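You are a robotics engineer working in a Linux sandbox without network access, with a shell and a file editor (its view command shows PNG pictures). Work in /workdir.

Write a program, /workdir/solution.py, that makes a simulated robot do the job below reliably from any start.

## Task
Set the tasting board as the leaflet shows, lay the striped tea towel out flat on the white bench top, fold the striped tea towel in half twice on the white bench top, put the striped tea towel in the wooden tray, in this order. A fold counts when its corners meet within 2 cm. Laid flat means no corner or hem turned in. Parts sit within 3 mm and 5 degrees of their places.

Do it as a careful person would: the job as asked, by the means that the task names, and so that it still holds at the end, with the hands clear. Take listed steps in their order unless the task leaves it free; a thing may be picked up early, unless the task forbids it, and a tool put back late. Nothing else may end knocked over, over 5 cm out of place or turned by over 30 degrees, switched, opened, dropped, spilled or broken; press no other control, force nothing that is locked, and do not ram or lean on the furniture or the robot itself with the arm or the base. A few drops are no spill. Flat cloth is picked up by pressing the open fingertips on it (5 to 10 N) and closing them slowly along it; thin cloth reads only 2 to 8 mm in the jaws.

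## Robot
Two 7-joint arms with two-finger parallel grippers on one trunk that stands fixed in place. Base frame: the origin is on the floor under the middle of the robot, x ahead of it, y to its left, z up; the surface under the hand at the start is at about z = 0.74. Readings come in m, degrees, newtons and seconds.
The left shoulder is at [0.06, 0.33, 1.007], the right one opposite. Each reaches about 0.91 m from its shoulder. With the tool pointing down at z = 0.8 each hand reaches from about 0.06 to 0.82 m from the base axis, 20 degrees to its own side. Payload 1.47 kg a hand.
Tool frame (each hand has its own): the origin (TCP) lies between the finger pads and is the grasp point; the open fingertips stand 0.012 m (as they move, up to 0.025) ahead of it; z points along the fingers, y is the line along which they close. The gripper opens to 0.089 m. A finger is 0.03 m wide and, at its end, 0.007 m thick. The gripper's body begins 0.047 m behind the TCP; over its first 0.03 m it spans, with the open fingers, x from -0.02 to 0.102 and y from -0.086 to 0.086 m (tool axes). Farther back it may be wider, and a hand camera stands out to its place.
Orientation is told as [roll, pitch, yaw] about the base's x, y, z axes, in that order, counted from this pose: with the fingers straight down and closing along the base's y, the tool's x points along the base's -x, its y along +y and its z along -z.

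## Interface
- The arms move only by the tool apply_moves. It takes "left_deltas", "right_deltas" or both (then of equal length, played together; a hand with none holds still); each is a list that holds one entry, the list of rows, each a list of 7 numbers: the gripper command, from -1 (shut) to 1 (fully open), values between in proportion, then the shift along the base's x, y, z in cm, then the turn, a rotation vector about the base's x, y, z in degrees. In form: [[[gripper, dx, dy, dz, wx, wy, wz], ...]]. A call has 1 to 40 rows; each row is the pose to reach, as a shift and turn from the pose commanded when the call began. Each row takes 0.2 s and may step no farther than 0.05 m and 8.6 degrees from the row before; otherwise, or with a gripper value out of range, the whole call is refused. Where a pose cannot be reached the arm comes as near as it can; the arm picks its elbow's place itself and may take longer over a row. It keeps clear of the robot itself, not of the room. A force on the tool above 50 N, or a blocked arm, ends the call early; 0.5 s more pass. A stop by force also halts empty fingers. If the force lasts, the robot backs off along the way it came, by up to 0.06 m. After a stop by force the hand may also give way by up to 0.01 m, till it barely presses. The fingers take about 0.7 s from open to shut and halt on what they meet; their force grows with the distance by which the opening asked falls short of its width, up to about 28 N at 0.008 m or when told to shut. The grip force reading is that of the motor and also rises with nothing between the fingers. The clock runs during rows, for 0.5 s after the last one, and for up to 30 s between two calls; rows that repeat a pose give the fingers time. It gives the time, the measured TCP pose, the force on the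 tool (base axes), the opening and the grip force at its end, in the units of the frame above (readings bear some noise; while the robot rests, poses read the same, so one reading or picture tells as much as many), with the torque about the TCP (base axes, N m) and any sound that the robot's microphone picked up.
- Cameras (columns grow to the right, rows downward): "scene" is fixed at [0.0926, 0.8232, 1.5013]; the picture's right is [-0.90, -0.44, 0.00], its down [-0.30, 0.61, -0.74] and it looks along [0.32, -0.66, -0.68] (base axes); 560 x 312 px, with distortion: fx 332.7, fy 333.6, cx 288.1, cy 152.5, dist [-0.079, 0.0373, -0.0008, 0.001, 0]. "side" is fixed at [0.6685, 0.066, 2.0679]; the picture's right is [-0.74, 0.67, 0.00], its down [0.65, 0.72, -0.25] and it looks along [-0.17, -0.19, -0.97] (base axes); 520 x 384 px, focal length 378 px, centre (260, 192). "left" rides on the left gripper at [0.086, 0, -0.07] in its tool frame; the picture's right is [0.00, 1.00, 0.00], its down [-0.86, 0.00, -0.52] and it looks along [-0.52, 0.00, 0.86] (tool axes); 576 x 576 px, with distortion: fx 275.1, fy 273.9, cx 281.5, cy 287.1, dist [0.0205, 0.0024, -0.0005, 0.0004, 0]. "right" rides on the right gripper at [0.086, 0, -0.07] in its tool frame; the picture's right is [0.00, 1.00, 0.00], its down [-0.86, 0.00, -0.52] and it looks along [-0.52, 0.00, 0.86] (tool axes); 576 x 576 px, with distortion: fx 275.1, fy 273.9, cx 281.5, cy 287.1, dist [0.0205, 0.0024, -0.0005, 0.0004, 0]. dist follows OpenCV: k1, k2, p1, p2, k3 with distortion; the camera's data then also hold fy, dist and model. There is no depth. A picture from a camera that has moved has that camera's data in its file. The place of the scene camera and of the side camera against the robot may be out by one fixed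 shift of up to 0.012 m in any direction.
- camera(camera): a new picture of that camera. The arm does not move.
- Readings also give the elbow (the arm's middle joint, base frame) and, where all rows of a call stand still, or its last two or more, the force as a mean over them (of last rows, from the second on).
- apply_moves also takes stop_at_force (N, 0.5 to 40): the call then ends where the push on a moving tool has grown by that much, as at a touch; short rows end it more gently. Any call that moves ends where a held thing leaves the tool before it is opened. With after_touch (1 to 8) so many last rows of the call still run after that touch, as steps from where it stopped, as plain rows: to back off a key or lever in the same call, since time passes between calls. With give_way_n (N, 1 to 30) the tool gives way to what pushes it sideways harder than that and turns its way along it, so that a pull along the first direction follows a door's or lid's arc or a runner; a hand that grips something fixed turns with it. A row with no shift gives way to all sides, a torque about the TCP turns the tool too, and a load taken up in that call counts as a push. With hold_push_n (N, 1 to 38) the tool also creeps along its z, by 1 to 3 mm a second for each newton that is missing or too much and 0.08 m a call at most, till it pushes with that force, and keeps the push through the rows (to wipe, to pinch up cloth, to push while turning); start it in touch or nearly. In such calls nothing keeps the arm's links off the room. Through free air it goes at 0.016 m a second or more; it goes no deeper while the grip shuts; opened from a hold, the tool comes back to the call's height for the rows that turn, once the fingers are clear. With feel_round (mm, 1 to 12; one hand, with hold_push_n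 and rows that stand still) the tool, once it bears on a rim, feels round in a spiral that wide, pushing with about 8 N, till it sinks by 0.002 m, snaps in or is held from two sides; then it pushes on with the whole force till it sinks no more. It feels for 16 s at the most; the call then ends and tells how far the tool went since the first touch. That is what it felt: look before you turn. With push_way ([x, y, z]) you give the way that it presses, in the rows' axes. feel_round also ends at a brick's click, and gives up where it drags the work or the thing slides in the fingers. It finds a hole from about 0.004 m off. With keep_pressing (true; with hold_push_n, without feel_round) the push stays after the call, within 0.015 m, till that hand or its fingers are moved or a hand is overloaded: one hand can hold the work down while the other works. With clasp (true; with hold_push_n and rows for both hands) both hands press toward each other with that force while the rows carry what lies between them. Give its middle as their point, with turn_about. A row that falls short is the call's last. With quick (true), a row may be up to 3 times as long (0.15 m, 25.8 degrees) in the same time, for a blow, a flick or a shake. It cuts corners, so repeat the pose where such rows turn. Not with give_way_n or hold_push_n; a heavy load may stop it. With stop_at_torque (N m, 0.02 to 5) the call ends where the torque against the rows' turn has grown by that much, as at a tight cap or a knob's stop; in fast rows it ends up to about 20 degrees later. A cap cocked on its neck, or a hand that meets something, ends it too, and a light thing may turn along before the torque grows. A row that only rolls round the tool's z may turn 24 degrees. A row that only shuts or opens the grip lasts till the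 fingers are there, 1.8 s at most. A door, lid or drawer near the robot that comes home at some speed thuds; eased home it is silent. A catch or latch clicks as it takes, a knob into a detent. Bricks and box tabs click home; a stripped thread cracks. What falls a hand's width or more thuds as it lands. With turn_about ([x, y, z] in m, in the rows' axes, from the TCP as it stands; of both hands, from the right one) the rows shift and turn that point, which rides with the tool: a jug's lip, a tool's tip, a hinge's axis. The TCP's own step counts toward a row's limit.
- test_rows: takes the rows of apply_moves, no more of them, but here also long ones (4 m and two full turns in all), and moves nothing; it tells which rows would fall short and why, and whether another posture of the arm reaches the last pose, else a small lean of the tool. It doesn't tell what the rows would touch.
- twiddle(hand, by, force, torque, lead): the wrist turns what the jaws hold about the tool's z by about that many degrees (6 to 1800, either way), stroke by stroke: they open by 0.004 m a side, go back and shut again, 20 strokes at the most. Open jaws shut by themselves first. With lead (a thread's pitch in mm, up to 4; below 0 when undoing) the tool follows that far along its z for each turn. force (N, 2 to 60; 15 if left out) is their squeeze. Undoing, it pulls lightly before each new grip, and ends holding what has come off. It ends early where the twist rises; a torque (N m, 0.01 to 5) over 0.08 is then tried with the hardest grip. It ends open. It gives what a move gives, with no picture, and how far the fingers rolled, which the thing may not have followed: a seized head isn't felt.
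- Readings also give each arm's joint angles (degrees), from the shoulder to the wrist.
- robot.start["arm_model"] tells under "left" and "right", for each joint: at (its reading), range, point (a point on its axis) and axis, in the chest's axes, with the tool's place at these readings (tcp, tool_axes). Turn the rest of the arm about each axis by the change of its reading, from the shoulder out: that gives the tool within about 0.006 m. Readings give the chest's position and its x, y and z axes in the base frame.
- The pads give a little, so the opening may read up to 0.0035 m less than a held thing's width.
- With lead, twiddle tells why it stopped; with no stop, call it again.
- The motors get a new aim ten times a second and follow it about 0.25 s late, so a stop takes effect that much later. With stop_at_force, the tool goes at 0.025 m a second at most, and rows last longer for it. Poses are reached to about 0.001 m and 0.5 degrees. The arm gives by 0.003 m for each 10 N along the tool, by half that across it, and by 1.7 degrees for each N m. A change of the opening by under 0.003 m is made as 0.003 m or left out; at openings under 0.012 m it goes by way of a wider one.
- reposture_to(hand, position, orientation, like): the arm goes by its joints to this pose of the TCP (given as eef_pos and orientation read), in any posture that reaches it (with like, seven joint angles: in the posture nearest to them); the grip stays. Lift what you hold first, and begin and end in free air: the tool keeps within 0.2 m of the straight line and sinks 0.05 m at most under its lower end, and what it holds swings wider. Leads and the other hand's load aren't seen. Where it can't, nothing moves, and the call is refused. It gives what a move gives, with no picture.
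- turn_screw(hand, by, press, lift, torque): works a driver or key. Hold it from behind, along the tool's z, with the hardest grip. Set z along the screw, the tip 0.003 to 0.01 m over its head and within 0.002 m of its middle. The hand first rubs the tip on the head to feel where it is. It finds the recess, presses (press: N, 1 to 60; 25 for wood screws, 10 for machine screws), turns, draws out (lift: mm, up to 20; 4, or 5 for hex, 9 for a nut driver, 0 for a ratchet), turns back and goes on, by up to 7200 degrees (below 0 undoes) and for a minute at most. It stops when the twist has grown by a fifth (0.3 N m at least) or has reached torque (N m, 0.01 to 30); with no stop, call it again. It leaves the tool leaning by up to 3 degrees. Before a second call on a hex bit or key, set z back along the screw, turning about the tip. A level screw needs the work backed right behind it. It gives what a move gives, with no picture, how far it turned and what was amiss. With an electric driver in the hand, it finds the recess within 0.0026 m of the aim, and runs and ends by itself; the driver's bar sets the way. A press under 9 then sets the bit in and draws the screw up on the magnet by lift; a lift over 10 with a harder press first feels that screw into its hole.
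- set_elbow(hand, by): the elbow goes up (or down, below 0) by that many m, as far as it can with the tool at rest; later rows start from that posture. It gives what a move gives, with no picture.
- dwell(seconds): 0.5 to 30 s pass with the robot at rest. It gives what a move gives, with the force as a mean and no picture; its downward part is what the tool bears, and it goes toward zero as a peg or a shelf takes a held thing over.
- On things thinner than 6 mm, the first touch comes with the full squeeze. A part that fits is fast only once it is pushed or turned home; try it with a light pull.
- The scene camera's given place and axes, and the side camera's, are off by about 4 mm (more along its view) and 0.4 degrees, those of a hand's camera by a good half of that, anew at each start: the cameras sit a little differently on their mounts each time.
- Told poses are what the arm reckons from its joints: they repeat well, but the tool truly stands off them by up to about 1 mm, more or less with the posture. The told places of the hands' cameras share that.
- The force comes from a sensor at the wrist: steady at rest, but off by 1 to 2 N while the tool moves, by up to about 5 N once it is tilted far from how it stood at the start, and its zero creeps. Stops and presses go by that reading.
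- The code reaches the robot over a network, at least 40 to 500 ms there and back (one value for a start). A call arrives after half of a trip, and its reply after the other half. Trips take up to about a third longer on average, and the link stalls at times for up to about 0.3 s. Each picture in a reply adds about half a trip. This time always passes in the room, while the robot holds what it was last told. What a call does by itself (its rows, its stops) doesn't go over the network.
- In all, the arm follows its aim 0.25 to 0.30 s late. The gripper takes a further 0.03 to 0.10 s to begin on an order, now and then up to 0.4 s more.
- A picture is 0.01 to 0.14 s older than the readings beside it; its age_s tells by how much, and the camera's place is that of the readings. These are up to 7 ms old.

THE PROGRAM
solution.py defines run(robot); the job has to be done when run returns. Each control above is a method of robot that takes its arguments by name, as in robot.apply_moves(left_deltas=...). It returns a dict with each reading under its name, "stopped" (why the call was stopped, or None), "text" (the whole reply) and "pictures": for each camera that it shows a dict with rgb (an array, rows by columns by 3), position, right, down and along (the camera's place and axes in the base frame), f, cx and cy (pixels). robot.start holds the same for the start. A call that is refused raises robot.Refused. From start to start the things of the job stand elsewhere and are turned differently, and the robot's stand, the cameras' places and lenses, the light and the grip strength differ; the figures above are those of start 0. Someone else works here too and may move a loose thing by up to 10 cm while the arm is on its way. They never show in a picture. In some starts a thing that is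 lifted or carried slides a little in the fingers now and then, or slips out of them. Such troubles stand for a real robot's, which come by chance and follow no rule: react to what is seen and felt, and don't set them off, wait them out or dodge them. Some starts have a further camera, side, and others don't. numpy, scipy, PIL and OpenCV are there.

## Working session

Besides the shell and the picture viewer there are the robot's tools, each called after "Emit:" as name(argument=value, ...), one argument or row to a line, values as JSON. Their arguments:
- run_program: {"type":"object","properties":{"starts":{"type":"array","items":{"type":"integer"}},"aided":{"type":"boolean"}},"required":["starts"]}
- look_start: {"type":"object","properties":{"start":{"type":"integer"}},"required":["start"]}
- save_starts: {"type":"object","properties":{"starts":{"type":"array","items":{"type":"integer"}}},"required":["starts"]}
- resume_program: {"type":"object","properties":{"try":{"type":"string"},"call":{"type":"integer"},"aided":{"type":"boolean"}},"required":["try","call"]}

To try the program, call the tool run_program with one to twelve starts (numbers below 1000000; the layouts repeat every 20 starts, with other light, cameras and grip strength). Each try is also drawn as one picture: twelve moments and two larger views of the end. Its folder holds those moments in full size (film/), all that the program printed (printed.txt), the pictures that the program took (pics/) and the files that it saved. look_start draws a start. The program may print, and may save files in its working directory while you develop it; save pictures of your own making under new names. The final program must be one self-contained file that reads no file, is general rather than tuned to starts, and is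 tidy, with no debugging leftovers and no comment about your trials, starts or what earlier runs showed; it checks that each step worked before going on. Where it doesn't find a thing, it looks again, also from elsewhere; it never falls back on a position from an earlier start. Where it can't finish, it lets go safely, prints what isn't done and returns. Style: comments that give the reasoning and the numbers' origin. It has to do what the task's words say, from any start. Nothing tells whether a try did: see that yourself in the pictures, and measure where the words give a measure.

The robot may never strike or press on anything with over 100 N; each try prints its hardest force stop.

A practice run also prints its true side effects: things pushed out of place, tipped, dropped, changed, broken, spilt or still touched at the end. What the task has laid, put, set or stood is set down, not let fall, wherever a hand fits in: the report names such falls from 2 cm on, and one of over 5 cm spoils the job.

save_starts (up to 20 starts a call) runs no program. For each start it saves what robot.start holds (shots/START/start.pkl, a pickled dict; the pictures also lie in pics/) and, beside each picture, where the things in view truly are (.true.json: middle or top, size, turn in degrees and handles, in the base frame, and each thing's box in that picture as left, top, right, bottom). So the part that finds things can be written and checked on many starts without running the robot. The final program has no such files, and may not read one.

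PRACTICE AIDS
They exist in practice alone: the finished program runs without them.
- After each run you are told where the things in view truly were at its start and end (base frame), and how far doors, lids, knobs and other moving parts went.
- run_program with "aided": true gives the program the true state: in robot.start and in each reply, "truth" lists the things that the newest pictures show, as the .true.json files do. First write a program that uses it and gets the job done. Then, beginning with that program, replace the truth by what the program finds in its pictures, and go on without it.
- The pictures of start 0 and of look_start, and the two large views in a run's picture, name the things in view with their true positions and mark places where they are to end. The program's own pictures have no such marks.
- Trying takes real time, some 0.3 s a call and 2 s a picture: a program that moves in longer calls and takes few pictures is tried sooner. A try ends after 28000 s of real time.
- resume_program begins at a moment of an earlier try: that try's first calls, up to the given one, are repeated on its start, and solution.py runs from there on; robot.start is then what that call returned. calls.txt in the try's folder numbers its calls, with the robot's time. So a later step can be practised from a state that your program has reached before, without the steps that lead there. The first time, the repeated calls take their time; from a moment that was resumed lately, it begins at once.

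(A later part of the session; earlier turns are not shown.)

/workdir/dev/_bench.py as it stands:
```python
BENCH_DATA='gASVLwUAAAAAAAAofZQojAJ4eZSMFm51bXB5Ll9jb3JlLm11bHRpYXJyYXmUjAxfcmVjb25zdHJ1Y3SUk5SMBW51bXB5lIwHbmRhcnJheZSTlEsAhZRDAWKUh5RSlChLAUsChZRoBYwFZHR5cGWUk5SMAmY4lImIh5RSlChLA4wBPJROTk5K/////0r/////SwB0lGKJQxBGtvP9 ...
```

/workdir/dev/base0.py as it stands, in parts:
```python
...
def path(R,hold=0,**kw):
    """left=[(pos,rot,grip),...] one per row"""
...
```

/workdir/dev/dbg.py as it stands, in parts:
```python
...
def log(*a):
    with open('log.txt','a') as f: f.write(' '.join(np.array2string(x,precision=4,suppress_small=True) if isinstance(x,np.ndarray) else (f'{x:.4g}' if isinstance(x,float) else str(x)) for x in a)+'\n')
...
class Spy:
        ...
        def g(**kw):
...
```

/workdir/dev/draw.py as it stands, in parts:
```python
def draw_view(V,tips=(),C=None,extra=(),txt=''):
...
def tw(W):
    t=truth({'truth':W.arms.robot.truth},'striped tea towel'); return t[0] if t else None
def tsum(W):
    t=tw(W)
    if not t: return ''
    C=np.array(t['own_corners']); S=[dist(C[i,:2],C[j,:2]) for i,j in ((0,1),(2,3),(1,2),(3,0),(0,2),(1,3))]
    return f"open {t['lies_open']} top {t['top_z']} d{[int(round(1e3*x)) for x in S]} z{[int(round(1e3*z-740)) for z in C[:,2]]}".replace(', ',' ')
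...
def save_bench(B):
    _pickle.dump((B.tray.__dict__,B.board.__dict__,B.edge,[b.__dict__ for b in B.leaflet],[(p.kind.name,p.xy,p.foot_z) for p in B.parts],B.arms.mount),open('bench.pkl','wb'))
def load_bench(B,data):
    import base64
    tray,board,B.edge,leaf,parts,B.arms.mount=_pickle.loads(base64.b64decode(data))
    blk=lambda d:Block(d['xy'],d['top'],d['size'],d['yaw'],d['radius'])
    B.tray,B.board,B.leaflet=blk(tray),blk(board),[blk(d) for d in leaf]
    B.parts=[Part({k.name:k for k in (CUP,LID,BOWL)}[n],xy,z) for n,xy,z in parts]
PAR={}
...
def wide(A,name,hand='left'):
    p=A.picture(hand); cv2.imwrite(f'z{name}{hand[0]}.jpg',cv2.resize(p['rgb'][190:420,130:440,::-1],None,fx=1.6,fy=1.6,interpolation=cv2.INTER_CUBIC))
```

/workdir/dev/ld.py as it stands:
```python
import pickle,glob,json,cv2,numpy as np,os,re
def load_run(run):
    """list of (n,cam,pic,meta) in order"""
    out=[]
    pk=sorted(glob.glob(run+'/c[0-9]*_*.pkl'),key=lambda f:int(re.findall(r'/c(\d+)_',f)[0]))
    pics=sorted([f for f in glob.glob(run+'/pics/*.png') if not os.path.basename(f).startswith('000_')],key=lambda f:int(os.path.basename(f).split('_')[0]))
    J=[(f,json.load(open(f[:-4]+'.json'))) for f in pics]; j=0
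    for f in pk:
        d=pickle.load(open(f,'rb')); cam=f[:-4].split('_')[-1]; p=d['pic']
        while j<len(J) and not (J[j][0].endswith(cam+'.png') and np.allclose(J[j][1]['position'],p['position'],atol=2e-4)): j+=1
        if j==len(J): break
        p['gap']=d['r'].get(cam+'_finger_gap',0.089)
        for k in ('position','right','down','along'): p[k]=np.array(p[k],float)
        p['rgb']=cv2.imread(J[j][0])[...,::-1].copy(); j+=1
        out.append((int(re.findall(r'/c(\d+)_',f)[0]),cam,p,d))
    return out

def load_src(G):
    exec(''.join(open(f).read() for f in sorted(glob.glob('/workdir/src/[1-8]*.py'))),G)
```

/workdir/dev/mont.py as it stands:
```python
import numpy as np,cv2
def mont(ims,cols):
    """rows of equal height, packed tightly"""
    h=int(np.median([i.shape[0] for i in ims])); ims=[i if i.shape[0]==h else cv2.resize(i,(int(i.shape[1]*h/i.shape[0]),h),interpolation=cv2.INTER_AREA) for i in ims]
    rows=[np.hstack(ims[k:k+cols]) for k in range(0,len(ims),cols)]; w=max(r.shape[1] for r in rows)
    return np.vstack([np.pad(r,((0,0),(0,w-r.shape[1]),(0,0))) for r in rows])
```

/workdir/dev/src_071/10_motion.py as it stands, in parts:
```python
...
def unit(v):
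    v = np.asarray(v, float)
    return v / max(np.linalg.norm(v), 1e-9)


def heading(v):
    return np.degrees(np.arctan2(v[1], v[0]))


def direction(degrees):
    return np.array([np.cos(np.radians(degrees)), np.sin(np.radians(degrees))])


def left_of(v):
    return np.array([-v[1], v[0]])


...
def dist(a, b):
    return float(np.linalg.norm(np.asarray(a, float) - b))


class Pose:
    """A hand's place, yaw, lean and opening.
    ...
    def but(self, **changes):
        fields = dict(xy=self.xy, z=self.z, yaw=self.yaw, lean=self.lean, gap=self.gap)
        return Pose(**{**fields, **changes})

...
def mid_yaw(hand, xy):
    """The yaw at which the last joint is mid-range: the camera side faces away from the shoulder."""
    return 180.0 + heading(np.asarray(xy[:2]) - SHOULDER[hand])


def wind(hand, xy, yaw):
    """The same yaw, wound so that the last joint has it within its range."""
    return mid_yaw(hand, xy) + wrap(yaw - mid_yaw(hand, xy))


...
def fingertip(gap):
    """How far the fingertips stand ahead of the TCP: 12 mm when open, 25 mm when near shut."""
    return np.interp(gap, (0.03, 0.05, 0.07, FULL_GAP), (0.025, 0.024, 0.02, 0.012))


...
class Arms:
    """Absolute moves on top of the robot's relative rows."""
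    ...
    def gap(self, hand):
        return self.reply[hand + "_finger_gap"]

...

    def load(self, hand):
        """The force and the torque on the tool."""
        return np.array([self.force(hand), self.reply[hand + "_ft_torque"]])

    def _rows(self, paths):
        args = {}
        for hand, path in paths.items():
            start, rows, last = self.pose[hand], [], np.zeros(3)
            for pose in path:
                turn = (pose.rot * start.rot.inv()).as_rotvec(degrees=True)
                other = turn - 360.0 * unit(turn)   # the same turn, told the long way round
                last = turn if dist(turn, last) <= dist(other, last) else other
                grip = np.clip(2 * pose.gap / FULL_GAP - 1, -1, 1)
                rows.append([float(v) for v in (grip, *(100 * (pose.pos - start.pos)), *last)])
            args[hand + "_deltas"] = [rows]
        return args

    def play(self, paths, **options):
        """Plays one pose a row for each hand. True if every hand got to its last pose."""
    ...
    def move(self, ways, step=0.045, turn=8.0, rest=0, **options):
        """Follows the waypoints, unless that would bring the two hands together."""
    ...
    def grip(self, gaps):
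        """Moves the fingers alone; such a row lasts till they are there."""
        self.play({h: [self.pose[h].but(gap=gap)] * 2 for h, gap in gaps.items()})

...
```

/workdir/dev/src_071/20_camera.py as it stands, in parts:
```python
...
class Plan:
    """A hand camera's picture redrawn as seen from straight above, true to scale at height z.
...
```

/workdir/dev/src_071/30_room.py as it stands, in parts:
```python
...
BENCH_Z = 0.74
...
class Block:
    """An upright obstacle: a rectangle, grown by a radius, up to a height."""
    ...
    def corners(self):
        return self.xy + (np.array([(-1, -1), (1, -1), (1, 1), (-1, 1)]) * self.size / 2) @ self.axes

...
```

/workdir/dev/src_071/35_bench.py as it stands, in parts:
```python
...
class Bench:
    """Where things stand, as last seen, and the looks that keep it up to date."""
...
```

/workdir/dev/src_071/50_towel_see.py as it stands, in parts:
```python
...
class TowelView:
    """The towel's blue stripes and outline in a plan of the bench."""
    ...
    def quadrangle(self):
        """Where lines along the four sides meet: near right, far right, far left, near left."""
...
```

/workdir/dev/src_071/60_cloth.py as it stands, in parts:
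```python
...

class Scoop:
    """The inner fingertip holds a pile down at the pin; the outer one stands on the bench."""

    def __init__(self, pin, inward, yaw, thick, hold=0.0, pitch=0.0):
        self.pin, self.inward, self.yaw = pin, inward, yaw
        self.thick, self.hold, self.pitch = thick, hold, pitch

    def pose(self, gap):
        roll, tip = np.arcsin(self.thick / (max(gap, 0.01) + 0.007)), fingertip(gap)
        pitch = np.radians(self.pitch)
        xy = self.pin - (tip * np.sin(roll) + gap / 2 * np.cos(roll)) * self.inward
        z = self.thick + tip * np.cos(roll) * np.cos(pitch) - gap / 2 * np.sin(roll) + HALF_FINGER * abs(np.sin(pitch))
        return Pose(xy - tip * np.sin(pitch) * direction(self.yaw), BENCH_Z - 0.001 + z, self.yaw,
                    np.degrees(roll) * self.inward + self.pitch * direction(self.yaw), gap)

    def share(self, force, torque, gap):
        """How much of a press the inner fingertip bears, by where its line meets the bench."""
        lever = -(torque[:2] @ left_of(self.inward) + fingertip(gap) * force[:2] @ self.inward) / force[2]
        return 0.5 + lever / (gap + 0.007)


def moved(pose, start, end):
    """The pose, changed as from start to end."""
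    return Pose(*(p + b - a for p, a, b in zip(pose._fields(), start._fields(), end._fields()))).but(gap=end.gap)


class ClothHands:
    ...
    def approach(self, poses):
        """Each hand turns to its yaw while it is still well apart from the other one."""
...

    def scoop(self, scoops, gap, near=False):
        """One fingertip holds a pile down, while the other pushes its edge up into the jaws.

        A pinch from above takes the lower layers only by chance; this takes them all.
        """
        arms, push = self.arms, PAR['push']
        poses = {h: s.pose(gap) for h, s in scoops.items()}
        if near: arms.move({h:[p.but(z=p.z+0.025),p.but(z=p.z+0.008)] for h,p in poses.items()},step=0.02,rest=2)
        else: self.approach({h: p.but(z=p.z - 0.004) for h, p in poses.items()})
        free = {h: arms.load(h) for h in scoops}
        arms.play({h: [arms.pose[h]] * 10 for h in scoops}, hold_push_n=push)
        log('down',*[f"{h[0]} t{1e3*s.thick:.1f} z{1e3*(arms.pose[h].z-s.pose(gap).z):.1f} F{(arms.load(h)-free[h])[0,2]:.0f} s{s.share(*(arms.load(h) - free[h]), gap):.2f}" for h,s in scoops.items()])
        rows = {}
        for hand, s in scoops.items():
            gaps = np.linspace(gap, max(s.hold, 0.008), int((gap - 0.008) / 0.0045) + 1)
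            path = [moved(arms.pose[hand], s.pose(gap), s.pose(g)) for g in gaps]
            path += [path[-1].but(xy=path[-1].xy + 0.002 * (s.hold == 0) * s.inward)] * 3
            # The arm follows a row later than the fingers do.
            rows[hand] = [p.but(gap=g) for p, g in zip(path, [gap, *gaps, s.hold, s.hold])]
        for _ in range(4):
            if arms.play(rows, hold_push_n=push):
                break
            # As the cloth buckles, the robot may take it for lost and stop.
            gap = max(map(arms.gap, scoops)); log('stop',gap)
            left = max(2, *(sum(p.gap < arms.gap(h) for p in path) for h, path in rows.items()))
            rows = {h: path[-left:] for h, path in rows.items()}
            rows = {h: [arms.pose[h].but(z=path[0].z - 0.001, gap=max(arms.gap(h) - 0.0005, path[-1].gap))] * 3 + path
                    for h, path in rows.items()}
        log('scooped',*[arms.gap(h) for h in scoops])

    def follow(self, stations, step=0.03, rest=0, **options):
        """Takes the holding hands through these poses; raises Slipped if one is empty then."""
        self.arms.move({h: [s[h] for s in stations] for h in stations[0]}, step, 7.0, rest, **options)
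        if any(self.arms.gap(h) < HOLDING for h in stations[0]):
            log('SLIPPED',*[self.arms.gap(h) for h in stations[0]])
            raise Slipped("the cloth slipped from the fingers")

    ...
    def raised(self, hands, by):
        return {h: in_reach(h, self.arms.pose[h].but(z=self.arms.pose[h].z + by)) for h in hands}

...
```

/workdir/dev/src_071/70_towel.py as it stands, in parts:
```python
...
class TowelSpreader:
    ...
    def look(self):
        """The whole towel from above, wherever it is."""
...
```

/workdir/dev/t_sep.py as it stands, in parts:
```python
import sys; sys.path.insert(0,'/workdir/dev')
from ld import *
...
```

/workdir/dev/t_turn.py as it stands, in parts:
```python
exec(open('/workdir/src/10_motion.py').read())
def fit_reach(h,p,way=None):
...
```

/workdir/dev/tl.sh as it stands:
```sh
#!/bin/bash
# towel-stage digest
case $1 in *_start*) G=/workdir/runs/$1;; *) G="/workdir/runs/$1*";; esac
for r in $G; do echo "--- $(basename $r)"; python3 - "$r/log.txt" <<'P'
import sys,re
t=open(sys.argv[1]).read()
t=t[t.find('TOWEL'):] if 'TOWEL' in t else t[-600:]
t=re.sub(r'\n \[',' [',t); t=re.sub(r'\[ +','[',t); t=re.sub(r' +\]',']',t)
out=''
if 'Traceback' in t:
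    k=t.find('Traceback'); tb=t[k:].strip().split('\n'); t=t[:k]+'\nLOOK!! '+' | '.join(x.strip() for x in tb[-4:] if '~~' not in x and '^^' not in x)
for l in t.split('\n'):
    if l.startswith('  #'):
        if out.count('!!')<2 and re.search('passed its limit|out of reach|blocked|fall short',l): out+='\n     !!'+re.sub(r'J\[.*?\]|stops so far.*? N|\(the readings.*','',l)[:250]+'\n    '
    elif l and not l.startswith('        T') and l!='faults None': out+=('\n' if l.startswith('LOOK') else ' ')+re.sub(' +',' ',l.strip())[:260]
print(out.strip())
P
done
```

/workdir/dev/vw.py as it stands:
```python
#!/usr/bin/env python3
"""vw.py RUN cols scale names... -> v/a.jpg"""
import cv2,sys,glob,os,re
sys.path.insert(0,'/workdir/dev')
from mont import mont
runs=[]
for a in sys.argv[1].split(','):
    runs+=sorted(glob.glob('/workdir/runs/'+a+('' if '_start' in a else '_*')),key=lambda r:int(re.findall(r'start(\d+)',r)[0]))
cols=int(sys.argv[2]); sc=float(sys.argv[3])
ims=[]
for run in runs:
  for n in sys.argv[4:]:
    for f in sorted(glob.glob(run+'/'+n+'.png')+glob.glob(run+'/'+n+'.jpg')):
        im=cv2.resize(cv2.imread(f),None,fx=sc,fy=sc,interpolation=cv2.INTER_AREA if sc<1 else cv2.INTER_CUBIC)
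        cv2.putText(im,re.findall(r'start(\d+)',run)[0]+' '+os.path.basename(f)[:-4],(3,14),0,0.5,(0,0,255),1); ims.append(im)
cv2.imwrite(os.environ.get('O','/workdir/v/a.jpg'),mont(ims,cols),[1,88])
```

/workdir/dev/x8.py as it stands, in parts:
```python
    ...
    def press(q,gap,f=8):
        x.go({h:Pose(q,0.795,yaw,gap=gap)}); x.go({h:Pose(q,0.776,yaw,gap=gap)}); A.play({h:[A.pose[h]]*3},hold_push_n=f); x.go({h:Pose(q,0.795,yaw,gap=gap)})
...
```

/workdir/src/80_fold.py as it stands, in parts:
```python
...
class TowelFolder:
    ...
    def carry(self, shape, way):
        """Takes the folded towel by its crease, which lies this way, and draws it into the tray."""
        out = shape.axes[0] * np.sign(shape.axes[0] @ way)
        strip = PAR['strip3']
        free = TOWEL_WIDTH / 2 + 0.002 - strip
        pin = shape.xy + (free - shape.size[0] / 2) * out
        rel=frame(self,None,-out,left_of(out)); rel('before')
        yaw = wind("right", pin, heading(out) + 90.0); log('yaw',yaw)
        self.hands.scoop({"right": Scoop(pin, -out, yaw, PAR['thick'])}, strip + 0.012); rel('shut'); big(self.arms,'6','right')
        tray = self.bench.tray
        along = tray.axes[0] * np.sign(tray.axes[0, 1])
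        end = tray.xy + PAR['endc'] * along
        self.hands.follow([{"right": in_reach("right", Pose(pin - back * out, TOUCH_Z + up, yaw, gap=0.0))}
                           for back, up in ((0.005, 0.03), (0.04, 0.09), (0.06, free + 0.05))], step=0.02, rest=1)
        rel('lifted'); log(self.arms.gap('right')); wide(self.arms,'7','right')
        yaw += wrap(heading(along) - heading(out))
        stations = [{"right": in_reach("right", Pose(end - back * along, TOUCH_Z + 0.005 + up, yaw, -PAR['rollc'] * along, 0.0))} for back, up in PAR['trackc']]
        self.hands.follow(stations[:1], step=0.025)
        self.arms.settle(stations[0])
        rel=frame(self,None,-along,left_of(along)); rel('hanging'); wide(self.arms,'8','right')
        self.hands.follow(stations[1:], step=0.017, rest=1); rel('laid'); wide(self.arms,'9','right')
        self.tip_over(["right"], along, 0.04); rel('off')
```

```bash
cd /workdir && python3 dev/vw.py 049_start5,049_start10 4 0.62 o11 o13 o15 o17 o09 2>/dev/null; O=/workdir/v/b.jpg python3 dev/vw.py 049_start8,049_start6 8 0.42 'o0[1-9]' 'o1[0-9]'; dev/tl.sh 049_start10 | tail -8 | cut -c1-200;  dev/tl.sh 049_start5 | tail -8 | cut -c1-200
```

```text
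LOOK 9 call 216 open 0.99 top 0.757 d[286 278 393 381 489 469] z[8 1 12 17] area 0.1133 faults [0.0045 0.0131 0.004 0.0052 0.0018] HEM is c0@1 c1@3 pinched 0.0031 0.0029
LOOK 10 call 231 open 0.85 top 0.758 d[278 283 328 337 454 415] z[-60 -65 11 18] area 0.09321 slide 0.09709 2
LOOK 11 call 241 open 1.0 top 0.758 d[290 280 390 384 491 470] z[7 4 12 18] area 0.1143 faults [0.0052 0.0135 0.0044 0.003 0.0008] HEM is c0@1 c1@5 pinched 0.0029 0.0029
LOOK 12 call 256 open 0.85 top 0.758 d[279 283 329 338 453 419] z[-60 -66 11 18] area 0.09325 slide 0.09784 2
LOOK 13 call 266 open 1.0 top 0.758 d[290 280 391 384 490 471] z[7 5 13 18] area 0.1145 faults [0.0045 0.0131 0.0032 0.0022 0.0012] HEM is c0@0 c1@4 pinched 0.0036 0.0029
LOOK 14 call 281 open 0.85 top 0.758 d[279 282 328 336 452 416] z[-60 -65 11 18] area 0.09349 slide 0.09724 2
LOOK 15 call 291 open 1.0 top 0.758 d[290 280 390 381 490 469] z[7 5 12 18] area 0.1146 faults [0.0036 0.0144 0.004 0.002 0.0009]
LOOK!! v=W.spread_out(); log('FLAT',A.reply['clock'],*[f'{k}={PAR[k]}' for k in ('pull','inside','roll','high')]) | File "solution.py", line 1403, in spread_out | raise Failed("the towel does not lie 
LOOK 11 call 216 open 0.93 top 0.765 d[268 248 388 322 422 454] z[15 13 1 1] area 0.1061 faults [0.029 0.0143 0.0192 0.012 0.0107] HEM is c1@1 c0@26 pinched 0.0037 0.0037
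LOOK 12 call 231 open 0.8 top 0.752 d[270 261 338 290 408 413] z[-37 -64 1 1] area 0.08526 slide 0.1109 2
LOOK 13 call 241 open 0.95 top 0.762 d[277 262 396 317 432 458] z[15 10 1 1] area 0.11 faults [0.0302 0.0144 0.0166 0.0057 0.0054] HEM is c1@4 c0@26 pinched 0.0037 0.007
LOOK 14 call 256 open 0.81 top 0.749 d[274 254 342 293 408 417] z[-32 -47 1 1] area 0.08686 slide 0.1068 2
LOOK 15 call 266 open 0.96 top 0.761 d[281 263 396 312 429 459] z[14 4 1 1] area 0.1094 faults [0.0314 0.0142 0.0182 0.0076 0.005] HEM is c1@5 c0@29 pinched 0.003 0.0048
LOOK 16 call 281 open 0.81 top 0.75 d[277 263 333 294 416 410] z[-44 -66 1 1] area 0.08615 slide 0.1094 2
LOOK 17 call 291 open 0.97 top 0.76 d[278 264 396 317 432 460] z[14 3 1 1] area 0.11 faults [0.0332 0.0143 0.0183 0.0051 0.0051]
LOOK!! v=W.spread_out(); log('FLAT',A.reply['clock'],*[f'{k}={PAR[k]}' for k in ('pull','inside','roll','high')]) | File "solution.py", line 1403, in spread_out | raise Failed("the towel does not lie 
```

View /workdir/v/a.jpg

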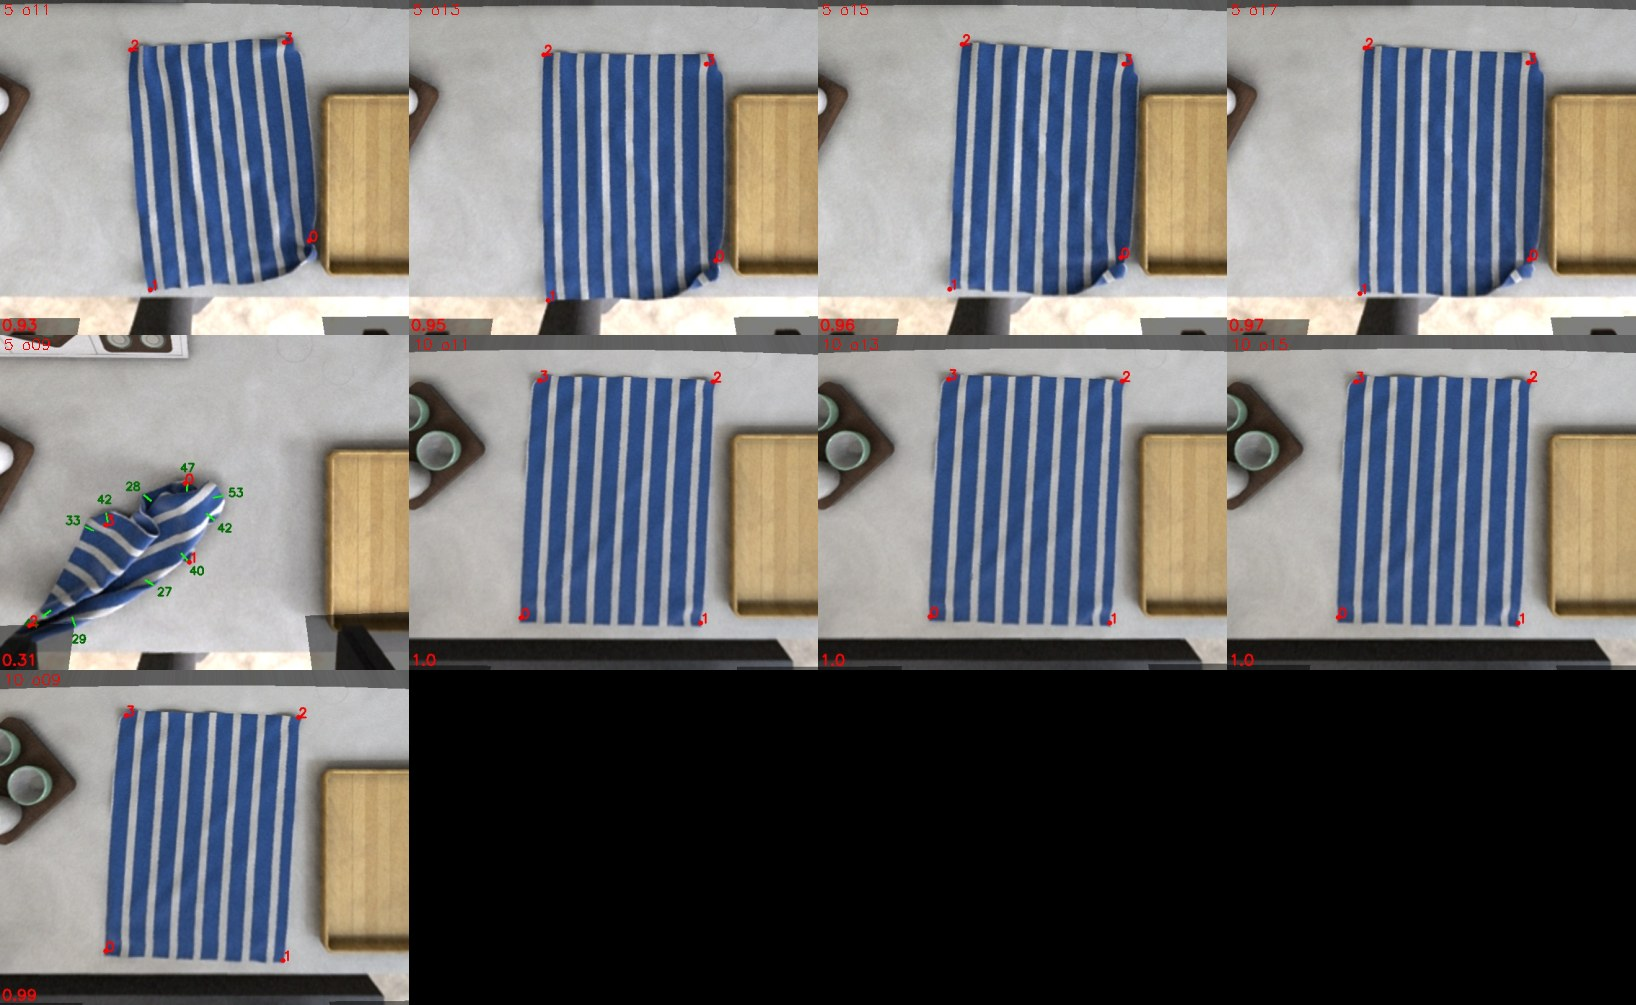

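View /workdir/v/b.jpg

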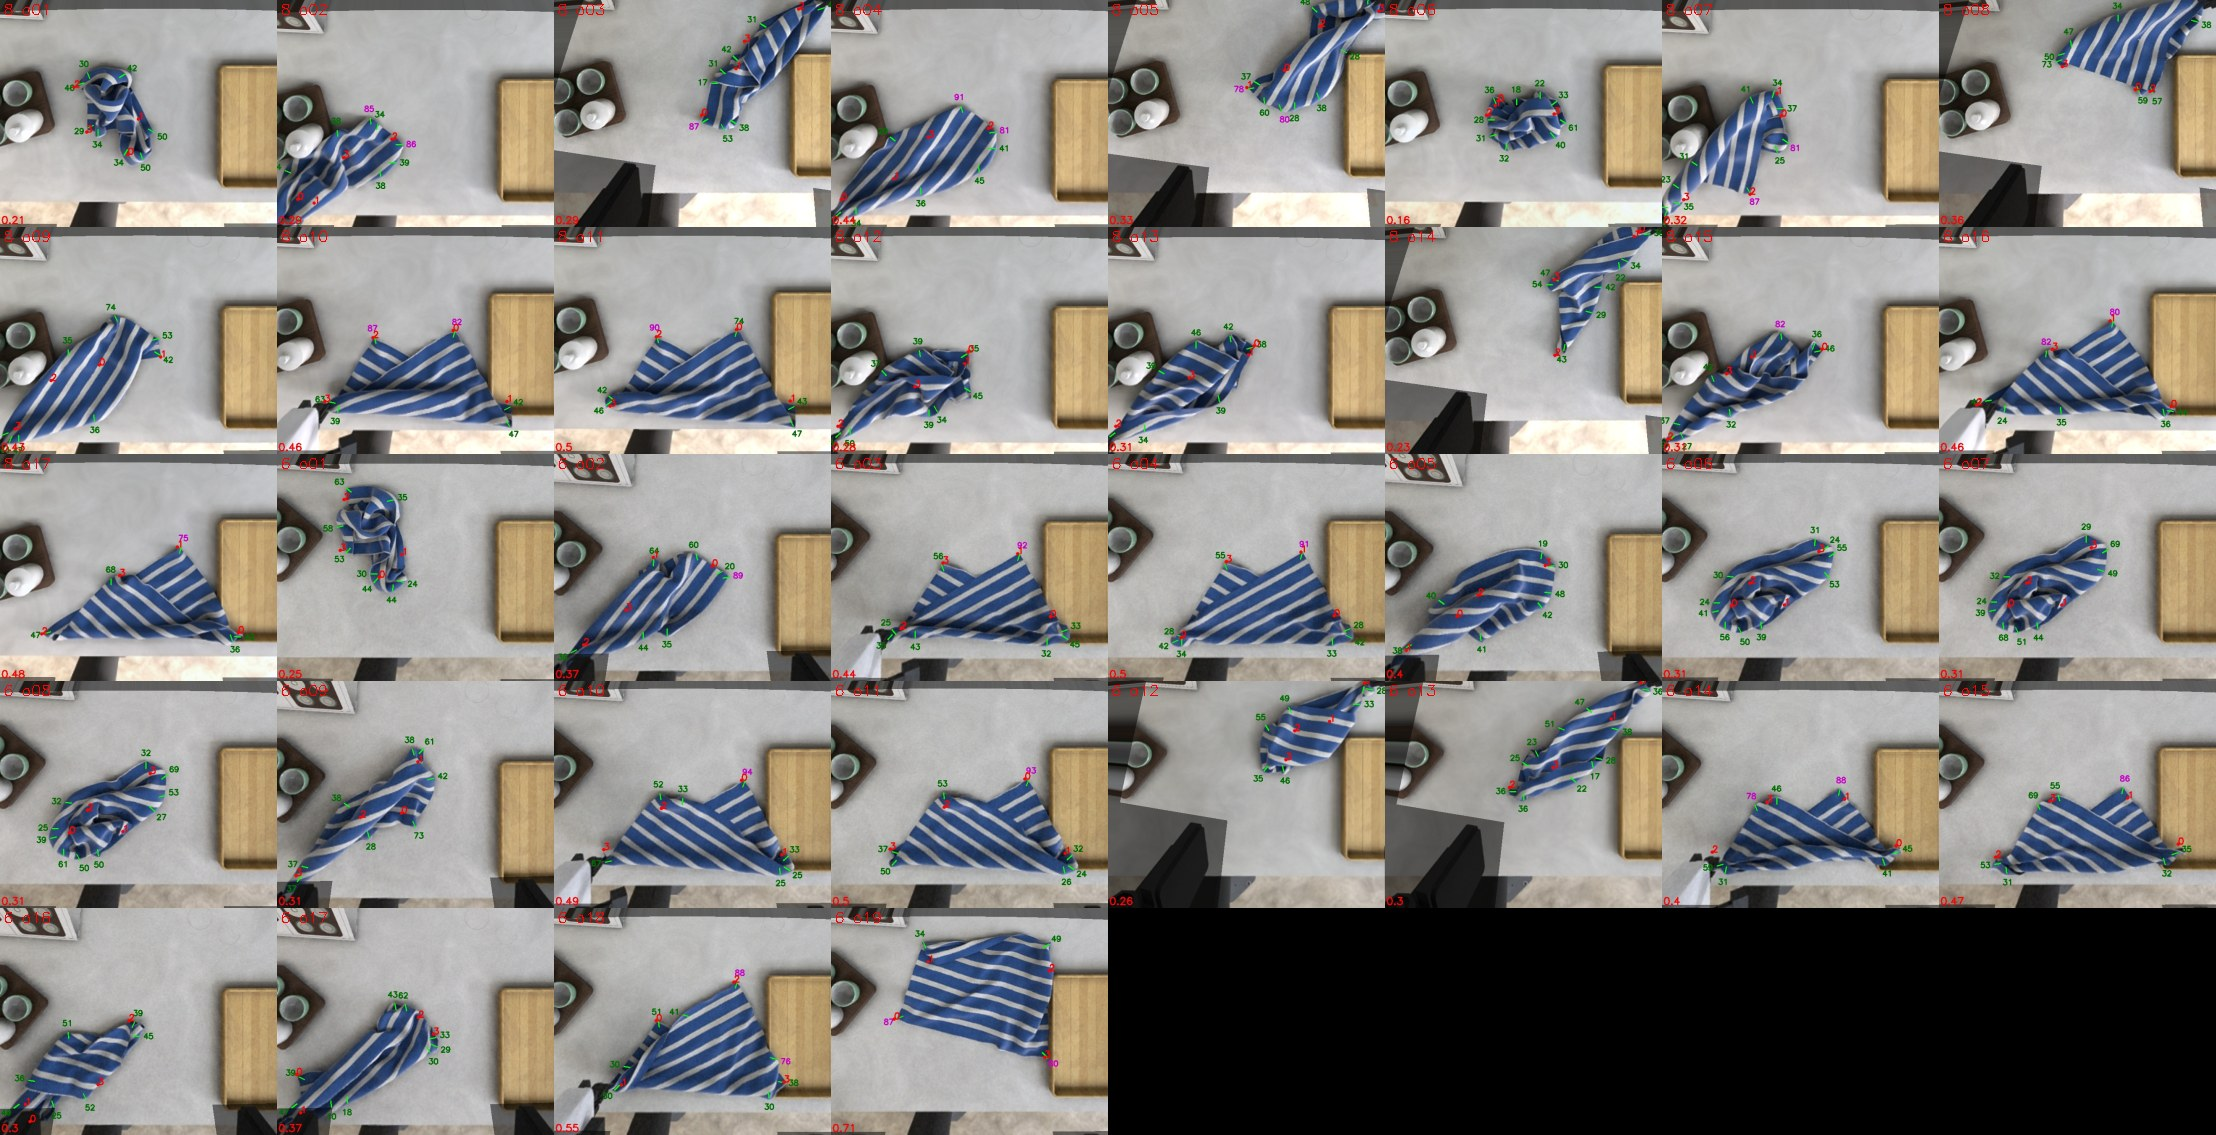

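```bash
cd /workdir && for r in runs/049_start* runs/032_start* runs/031_start*; do python3 - $r <<'P'
import sys,re
t=open(sys.argv[1]+'/log.txt').read()
t=t.split('FLAT')[0]
L=[l for l in t.split('\n') if re.match(r'LOOK \d+ ',l) and re.search(r'open (1.0|0.9[3-9])',l)]
P=re.findall(r'is (c\d@\d+(?: c\d@\d+)?)',t)
if L: print(sys.argv[1][5:],re.sub(r'LOOK \d+ call \d+ | area.*','',L[-1]),'n',''.join(str(sum(int(d)<50 for d in re.findall(f'c{k}@(\\d+)',' '.join(P)))) for k in range(4)))
P
done; python3 - <<'P'
import pickle,glob
d=pickle.load(open(sorted(glob.glob('/workdir/runs/049_start10/c2*_right.pkl'))[-1],'rb'))
print([t for t in d['truth'] if 'towel' in t['name']][0])
P
```

```text
049_start0 open 1.0 top 0.748 d[291 290 395 390 491 487] z[1 8 1 1] n 3221
049_start1 open 1.0 top 0.747 d[294 293 394 393 494 488] z[1 1 7 7] n 2222
049_start10 open 1.0 top 0.758 d[290 280 390 381 490 469] z[7 5 12 18] n 6510
049_start11 open 1.0 top 0.747 d[293 293 397 395 493 493] z[5 1 1 1] n 1211
049_start2 open 0.99 top 0.75 d[290 290 396 391 496 482] z[2 1 1 1] n 3324
049_start3 open 1.0 top 0.748 d[290 295 392 398 495 488] z[1 6 1 4] n 0223
049_start4 open 1.0 top 0.753 d[293 288 396 394 487 494] z[3 1 8 13] n 1202
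049_start5 open 0.97 top 0.76 d[278 264 396 317 432 460] z[14 3 1 1] n 4423
049_start7 open 1.0 top 0.756 d[287 295 395 396 493 489] z[1 16 1 2] n 0111
049_start9 open 1.0 top 0.747 d[291 292 394 395 487 494] z[5 4 1 1] n 2111
032_start13 open 1.0 top 0.745 d[292 297 397 395 499 487] z[2 1 1 3] n 1211
032_start14 open 0.99 top 0.746 d[292 292 397 393 499 483] z[1 3 3 4] n 1211
032_start18 open 1.0 top 0.746 d[287 295 396 396 488 495] z[5 1 2 1] n 2122
032_start3 open 1.0 top 0.752 d[292 291 393 394 494 485] z[1 12 1 5] n 2313
032_start8 open 1.0 top 0.747 d[292 293 396 397 490 495] z[7 6 1 1] n 1121
032_start9 open 1.0 top 0.747 d[287 292 394 394 495 483] z[5 2 2 3] n 2210
031_start14 open 1.0 top 0.746 d[295 296 395 396 493 494] z[1 1 1 1] n 0111
031_start3 open 1.0 top 0.746 d[295 291 395 398 489 497] z[1 1 3 1] n 0112
031_start4 open 0.99 top 0.75 d[284 291 387 395 489 482] z[1 10 1 1] n 0111
031_start9 open 1.0 top 0.751 d[291 276 396 382 491 472] z[3 1 1 1] n 4213
{'name': 'striped tea towel', 'centre': [0.419, -0.177, 0.742], 'corners': [[0.603, -0.043, 0.747], [0.228, -0.024, 0.747], [0.219, -0.314, 0.745], [0.609, -0.332, 0.752]], 'top_z': 0.758, 'own_corners': [[0.228, -0.024, 0.747], [0.219, -0.314, 0.745], [0.609, -0.332, 0.752], [0.608, -0.052, 0.758]], 'lies_open': 1.0}
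```

```bash
cd /workdir && cat > dev/t_diag.py <<'P'
import sys; sys.path.insert(0,'/workdir/dev')
from ld import *
from mont import mont
G={'log':lambda *a:None}; load_src(G); exec(open('dev/draw.py').read(),G); globals().update({k:v for k,v in G.items() if k[0]!='_'})
out=[]
for run in sorted(glob.glob('runs/049*')+glob.glob('runs/032*')):
    if not os.path.exists(run+'/bench.pkl'): continue
    tray,board,edge,*_=pickle.load(open(run+'/bench.pkl','rb')); T=Block(tray['xy'],0,tray['size'],tray['yaw']); o=np.array([edge+0.018,T.corners[:,1].max()])
    for n,c,p,d in load_run(run):
        r=d['r']
        if c=='right' and r['left_finger_gap']<0.02 and r['left_eef_pos'][2]<0.815 and r['left_eef_pos'][1]-o[1]<0.44 and r['right_eef_pos'][2]>1.1 and r['left_eef_pos'][0]<o[0]+0.1:
            t=[t for t in d['truth'] if 'tea towel' in t['name']][0]; C=np.array(t['own_corners'])[:,:2]; held=np.array(r['left_eef_pos'][:2])
            V=TowelView(Plan(p,BENCH_Z+0.002,o+(0.2,0.17),0.4)); k=np.argmin(np.linalg.norm(C-held,axis=1))
            out.append((run[5:]+'#%d'%n,held,C[k],C[k^1],[(t.xy,t.match,t.hem,t.inward) for t in V.tips()],draw_view(V,V.tips(),C)))
pickle.dump(out,open('/tmp/diag.pkl','wb')); print(len(out))
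P
python3 dev/t_diag.py && cat > dev/t_diag2.py <<'P'
import sys; sys.path.insert(0,'/workdir/dev')
from ld import *
from mont import mont
G={}; load_src(G); globals().update({k:v for k,v in G.items() if k[0]!='_'})
ims=[]
for name,held,own,want,tips,im in pickle.load(open('/tmp/diag.pkl','rb')):
    T=[t for t in tips if 0.13<dist(t[0],held)<0.3 and -50<heading(t[0]-held)<10]
    b=max(T,key=lambda t:(t[0]-held)@direction(20)+0.05*t[1],default=None)
    e=b and dist(b[0],want)
    print(name,'held@%.0f'%(1e3*dist(held,own)),'want %.2f %.0f'%(dist(want,held),heading(want-held)),b and 'err %.0f m%.2f d%.2f'%(1e3*e,b[1],dist(b[0],held)),'best %.0f'%(1e3*min(dist(t[0],want) for t in tips)))
    if b is None or e>0.02: ims.append(cv2.putText(cv2.resize(im,None,fx=0.5,fy=0.5),name,(3,14),0,0.5,(0,0,255),1))
cv2.imwrite('v/a.jpg',mont(ims,5))
P
python3 dev/t_diag2.py
```

```text
Traceback (most recent call last):
  File "/workdir/dev/t_diag.py", line 11, in <module>
    if c=='right' and r['left_finger_gap']<0.02 and r['left_eef_pos'][2]<0.815 and r['left_eef_pos'][1]-o[1]<0.44 and r['right_eef_pos'][2]>1.1 and r['left_eef_pos'][0]<o[0]+0.1:
                      ~^^^^^^^^^^^^^^^^^^^
KeyError: 'left_finger_gap'
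python3.13: can't open file '/workdir/dev/t_diag2.py': [Errno 2] No such file or directory
```

```bash
cd /workdir && python3 - <<'P'
s=open('dev/t_diag.py').read()
s=s.replace("""        r=d['r']
""","""        L=open(run+'/log.txt').read().split(f'#{n} camera')[0]; m=re.findall(r' l n\\d+ (\\[.*?\\]) \\[.*?\\] F\\[.*?\\] g([-0-9.]+)',L)
        if not m or 'TOWEL' not in L: continue
        r={'left_eef_pos':eval(m[-1][0]),'left_finger_gap':float(m[-1][1]),'right_eef_pos':p['position']}
""")
open('dev/t_diag.py','w').write(s)
P
cat > dev/t_diag2.py <<'P'
import sys; sys.path.insert(0,'/workdir/dev')
from ld import *
from mont import mont
G={}; load_src(G); globals().update({k:v for k,v in G.items() if k[0]!='_'})
ims=[]
for name,held,own,want,tips,im in pickle.load(open('/tmp/diag.pkl','rb')):
    T=[t for t in tips if 0.13<dist(t[0],held)<0.3 and -50<heading(t[0]-held)<10]
    b=max(T,key=lambda t:(t[0]-held)@direction(20)+0.05*t[1],default=None)
    e=b and dist(b[0],want)
    print(name,'h@%.0f'%(1e3*dist(held,own)),'want %.2f %.0f'%(dist(want,held),heading(want-held)),b and 'err %.0f m%.2f d%.2f'%(1e3*e,b[1],dist(b[0],held)),'best %.0f'%(1e3*min(dist(t[0],want) for t in tips)))
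    if b is None or e>0.02: ims.append(cv2.putText(cv2.resize(im,None,fx=0.45,fy=0.45),name,(3,14),0,0.5,(0,0,255),1))
cv2.imwrite('v/a.jpg',mont(ims,5))
P
python3 dev/t_diag.py && python3 dev/t_diag2.py
```

```text
62
032_start0#143 h@8 want 0.23 -53 err 30 m0.61 d0.22 best 19
032_start0#188 h@32 want 0.17 -51 err 28 m0.71 d0.17 best 28
032_start0#218 h@11 want 0.19 -50 err 12 m0.30 d0.20 best 12
032_start0#249 h@11 want 0.23 -50 None best 6
032_start0#280 h@2 want 0.22 -56 err 33 m0.96 d0.20 best 15
032_start1#129 h@45 want 0.11 -66 None best 126
032_start1#174 h@31 want 0.11 -56 err 56 m0.19 d0.16 best 46
032_start1#206 h@11 want 0.22 -50 err 46 m0.66 d0.19 best 29
032_start1#266 h@21 want 0.21 -39 err 4 m0.74 d0.21 best 4
032_start10#155 h@13 want 0.24 -42 err 2 m0.92 d0.24 best 2
032_start10#190 h@13 want 0.23 -46 err 4 m0.44 d0.22 best 4
032_start10#235 h@18 want 0.18 -36 err 10 m0.40 d0.17 best 10
032_start10#265 h@17 want 0.22 -43 err 10 m0.49 d0.21 best 10
032_start10#296 h@10 want 0.23 -74 None best 15
032_start13#130 h@22 want 0.22 -40 err 7 m0.91 d0.21 best 7
032_start13#161 h@22 want 0.22 -41 err 3 m0.91 d0.22 best 3
032_start14#121 h@18 want 0.22 -40 err 1 m0.91 d0.22 best 1
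032_start14#167 h@12 want 0.24 -45 err 2 m0.90 d0.23 best 2
032_start17#129 h@31 want 0.09 -67 None best 93
032_start17#159 h@16 want 0.22 -46 err 3 m0.91 d0.22 best 3
032_start17#190 h@14 want 0.21 -44 err 19 m0.60 d0.22 best 12
032_start17#222 h@13 want 0.21 -46 err 2 m0.77 d0.21 best 2
032_start17#253 h@18 want 0.21 -38 err 19 m0.56 d0.21 best 12
032_start17#284 h@2 want 0.20 -47 err 6 m0.82 d0.20 best 6
032_start18#126 h@14 want 0.15 -54 err 33 m0.64 d0.15 best 33
032_start18#156 h@17 want 0.22 -41 err 1 m0.94 d0.22 best 1
032_start3#138 h@15 want 0.26 -49 err 18 m0.56 d0.25 best 18
032_start3#168 h@10 want 0.26 -42 err 3 m0.93 d0.25 best 3
032_start4#130 h@28 want 0.22 -42 err 3 m0.92 d0.22 best 3
032_start4#161 h@5 want 0.24 -44 err 2 m0.92 d0.24 best 2
032_start4#230 h@27 want 0.25 -48 err 2 m0.92 d0.25 best 2
032_start4#283 h@65 want 0.16 -40 err 11 m0.35 d0.14 best 11
032_start5#215 h@32 want 0.19 -28 err 20 m0.58 d0.19 best 14
032_start5#275 h@65 want 0.10 -45 None best 69
032_start5#320 h@13 want 0.13 -63 None best 39
032_start8#112 h@18 want 0.12 -27 None best 3
032_start8#143 h@6 want 0.22 -45 err 2 m0.91 d0.23 best 2
032_start9#135 h@25 want 0.22 -41 err 1 m0.92 d0.22 best 1
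049_start0#128 h@14 want 0.23 -42 err 3 m0.62 d0.24 best 3
049_start0#165 h@18 want 0.21 -48 err 11 m0.48 d0.21 best 11
049_start1#114 h@59 want 0.11 -59 None best 130
049_start1#144 h@5 want 0.23 -49 None best 99
049_start1#175 h@15 want 0.20 -40 err 3 m0.90 d0.20 best 3
049_start10#165 h@20 want 0.22 -40 err 2 m0.73 d0.22 best 2
049_start11#113 h@4 want 0.23 -47 err 20 m0.83 d0.23 best 20
049_start2#163 h@16 want 0.21 -42 err 8 m0.56 d0.21 best 8
049_start2#203 h@21 want 0.22 -33 err 3 m0.96 d0.21 best 3
049_start2#249 h@25 want 0.21 -37 err 3 m0.90 d0.21 best 3
049_start3#183 h@14 want 0.20 -29 err 2 m0.92 d0.20 best 2
049_start4#190 h@8 want 0.23 -35 err 6 m0.94 d0.23 best 6
049_start5#116 h@23 want 0.18 -50 err 36 m0.92 d0.16 best 16
049_start5#169 h@10 want 0.19 -56 err 26 m0.39 d0.18 best 26
049_start5#201 h@6 want 0.22 -34 err 20 m0.43 d0.22 best 20
049_start6#113 h@32 want 0.20 -41 err 6 m0.56 d0.19 best 6
049_start6#201 h@12 want 0.18 -54 err 36 m0.52 d0.20 best 36
049_start6#244 h@13 want 0.17 -44 err 29 m0.78 d0.15 best 25
049_start6#289 h@38 want 0.18 -40 err 4 m0.51 d0.19 best 4
049_start7#130 h@22 want 0.23 -31 err 4 m0.92 d0.23 best 4
049_start8#228 h@11 want 0.18 -36 err 3 m0.87 d0.18 best 3
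049_start8#304 h@45 want 0.18 -50 err 15 m0.82 d0.17 best 15
049_start9#118 h@20 want 0.15 -33 err 4 m0.44 d0.15 best 4
049_start9#149 h@20 want 0.25 -40 err 2 m0.87 d0.25 best 2
```

```bash
cd /workdir && python3 - <<'P'
s=open('src/60_cloth.py').read()
a=s.index("class Scoop:"); b=s.index("def moved(")
s=s[:a]+'''class Pin:
    """The inner fingertip holds cloth down at a spot, this much higher than the outer one."""

    def __init__(self, spot, inward, yaw, higher):
        self.spot, self.inward, self.yaw, self.higher = spot, inward, yaw, higher

    def pose(self, gap):
        roll, tip = np.arcsin(self.higher / (max(gap, 0.01) + 0.007)), fingertip(gap)
        xy = self.spot - (tip * np.sin(roll) + gap / 2 * np.cos(roll)) * self.inward
        z = BENCH_Z + self.higher + tip * np.cos(roll) - gap / 2 * np.sin(roll)
        return Pose(xy, z, self.yaw, np.degrees(roll) * self.inward, gap)


'''+s[b:]
a=s.index("    def scoop("); b=s.index("    def follow(")
s=s[:a]+'''    def press(self, hand, pin, gaps, push):
        """Sets the pin down. Gives the rows that keep it there while the jaws go through these gaps."""
        first = pin.pose(gaps[0])
        self.approach({hand: first.but(z=first.z - 0.004)})
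        self.arms.play({hand: [self.arms.pose[hand]] * 10}, hold_push_n=push)
        path = [moved(self.arms.pose[hand], first, pin.pose(gap)) for gap in gaps]
        # The arm follows a row later than the fingers do.
        return [pose.but(gap=gap) for pose, gap in zip(path + path[-1:], [gaps[0], *gaps])]

    def scoop(self, hand, pin, gap):
        """One fingertip holds a pile down, while the other pushes its edge up into the jaws.

        A pinch from above takes the lower layers only by chance; this takes them all.
        """
        arms, push = self.arms, 16
        rows = self.press(hand, pin, np.linspace(gap, 0.008, int(gap / 0.0045)), push)
        rows += [rows[-1].but(xy=rows[-1].xy + 0.002 * pin.inward, gap=0.0)] * 2
        for _ in range(4):
            if arms.play({hand: rows}, hold_push_n=push):
                break
            # As the cloth buckles, the robot may take it for lost and stop.
            log('stop',arms.gap(hand))
            rows = rows[-max(2, sum(p.gap < arms.gap(hand) for p in rows)):]
            rows = [arms.pose[hand].but(z=rows[0].z - 0.001, gap=max(arms.gap(hand) - 0.0005, 0.0))] * 3 + rows
        log('scooped',arms.gap(hand))

    def wipe(self, hand, pin):
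        """One fingertip holds the cloth down, while the other sweeps out just over it."""
        rows = self.press(hand, pin, np.linspace(0.014, 0.086, 17), 8)
        self.arms.play({hand: [p.but(xy=p.xy + (0.0002 * (k % 2), 0)) for k, p in enumerate(rows)]}, hold_push_n=8)
        self.arms.move(self.raised([hand], 0.05), step=0.02)

'''+s[b:]
open('src/60_cloth.py','w').write(s)
s=open('src/80_fold.py').read()
s=s.replace("""self.hands.scoop({"right": Scoop(pin, -out, yaw, PAR['thick'])}, strip + 0.012)""","""self.hands.scoop("right", Pin(pin, -out, yaw, 0.0045), strip + 0.012)""")
open('src/80_fold.py','w').write(s)
s=open('src/10_motion.py').read()
a=s.index("    def load("); b=s.index("    def _rows(")
open('src/10_motion.py','w').write(s[:a]+s[b:])
P
cat > dev/r15.py <<'P'
def run(robot):
    S=Spy(robot); A=Arms(S); B=Bench(A); load_bench(B,BENCH_DATA); save_bench(B); A.mount['right']=np.array([-0.001,0.0004,-0.0002,-0.0018,-0.0004,0.0004])
    try:
        W=TowelSpreader(B); log('TOWEL call',S.n,'origin',W.origin,'mid',W.middle); H=W.hands
        v=W.look(); Q=v.quadrangle()
        for k,h in ((0,0.028),(1,0.018)):
            C=Q[k]; d=unit(unit(Q[(k+1)%4]-C)+unit(Q[k-1]-C)); yaw=min((wind('right',C,heading(d)+s) for s in (90,-90)),key=lambda y:abs(y-mid_yaw('right',C)))
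            def rel(name):
                T=np.array(tw(W)['own_corners']); q=T[np.argmin(np.linalg.norm(T[:,:2]-C,axis=1))]
                log('LOOK',name,[int(round(1e3*x)) for x in ((q[:2]-C)@d,(q[:2]-C)@left_of(d),q[2]-0.74)],tsum(W))
            rel('before')
            H.scoop('right',Pin(C+(h+0.003)*d,d,yaw,0.001),h+0.02); rel('scooped')
            p=A.pose['right']; A.move({'right':p.but(z=p.z+0.004)}); A.grip({'right':0.012}); p=A.pose['right']
            A.move({'right':[p.but(z=p.z+0.003,xy=p.xy+0.006*d),p.but(z=p.z+0.003,xy=p.xy+0.019*d)]},step=0.005,rest=1); rel('folded')
            A.play({'right':[A.pose['right']]*10},hold_push_n=7); rel('pressed')
            A.move(H.raised(['right'],0.05),step=0.02,rest=5); rel('dogear'); wide(A,f'{k}a','right')
            for n in range(2):
                H.wipe('right',Pin(C+(2*h+0.03)*d,d,yaw,(-0.002,-0.0005)[n])); rel('wiped'); wide(A,f'{k}b{n}','right')
        v=W.look()
    except Exception as e:
        import traceback; log(traceback.format_exc())
P
./mk.sh dev/draw.py dev/_bench.py dev/r15.py
```

```text
(no output)
```

Emit:
resume_program(
  try="032_start8",
  call=175,
  aided=true,
)

```text
start 8: the program ran to its end; ended at 574 s after 54 calls; force stops 0; side effects: none; picture: runs/072_start8/film.png
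truly, at the start (base frame, m): tasting board middle [0.524, 0.118, 0.749], turned 106.0 degrees; brewing cup middle [0.497, 0.322, 0.768], turned -82.0 degrees; china lid middle [0.433, 0.419, 0.754], turned 178.0 degrees; tasting bowl middle [0.361, 0.05, 0.759], turned -70.0 degrees; tasting bowl middle [0.383, 0.283, 0.759], turned 55.0 degrees; tasting bowl middle [0.608, 0.324, 0.759], turned -44.0 degrees; striped tea towel middle [0.513, -0.127, 0.759], its own corners [[0.415, -0.148, 0.741], [0.499, -0.173, 0.741], [0.575, -0.02, 0.742], [0.468, -0.05, 0.741]], 21% lying open; white bench top top [0.646, -0.11, 0.74], turned -90.0 degrees; towel tray top [0.486, -0.47, 0.745], turned -90.0 degrees; leaflet middle [0.84, 0.258, 0.873], turned -93.0 degrees
truly, at the end (base frame, m): tasting board middle [0.523, 0.118, 0.749], turned 106.0 degrees; brewing cup middle [0.499, 0.073, 0.779], turned -79.0 degrees; china lid middle [0.499, 0.073, 0.814], turned -180.0 degrees; tasting bowl middle [0.546, 0.162, 0.771], turned -46.0 degrees; tasting bowl middle [0.567, 0.093, 0.771], turned -178.0 degrees; tasting bowl middle [0.479, 0.142, 0.771], turned 45.0 degrees; striped tea towel middle [0.516, -0.164, 0.741], its own corners [[0.694, 0.005, 0.746], [0.729, -0.283, 0.75], [0.339, -0.334, 0.741], [0.3, -0.043, 0.741]], 100% lying open; white bench top top [0.646, -0.11, 0.74], turned -90.0 degrees; towel tray top [0.486, -0.47, 0.745], turned -90.0 degrees
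```

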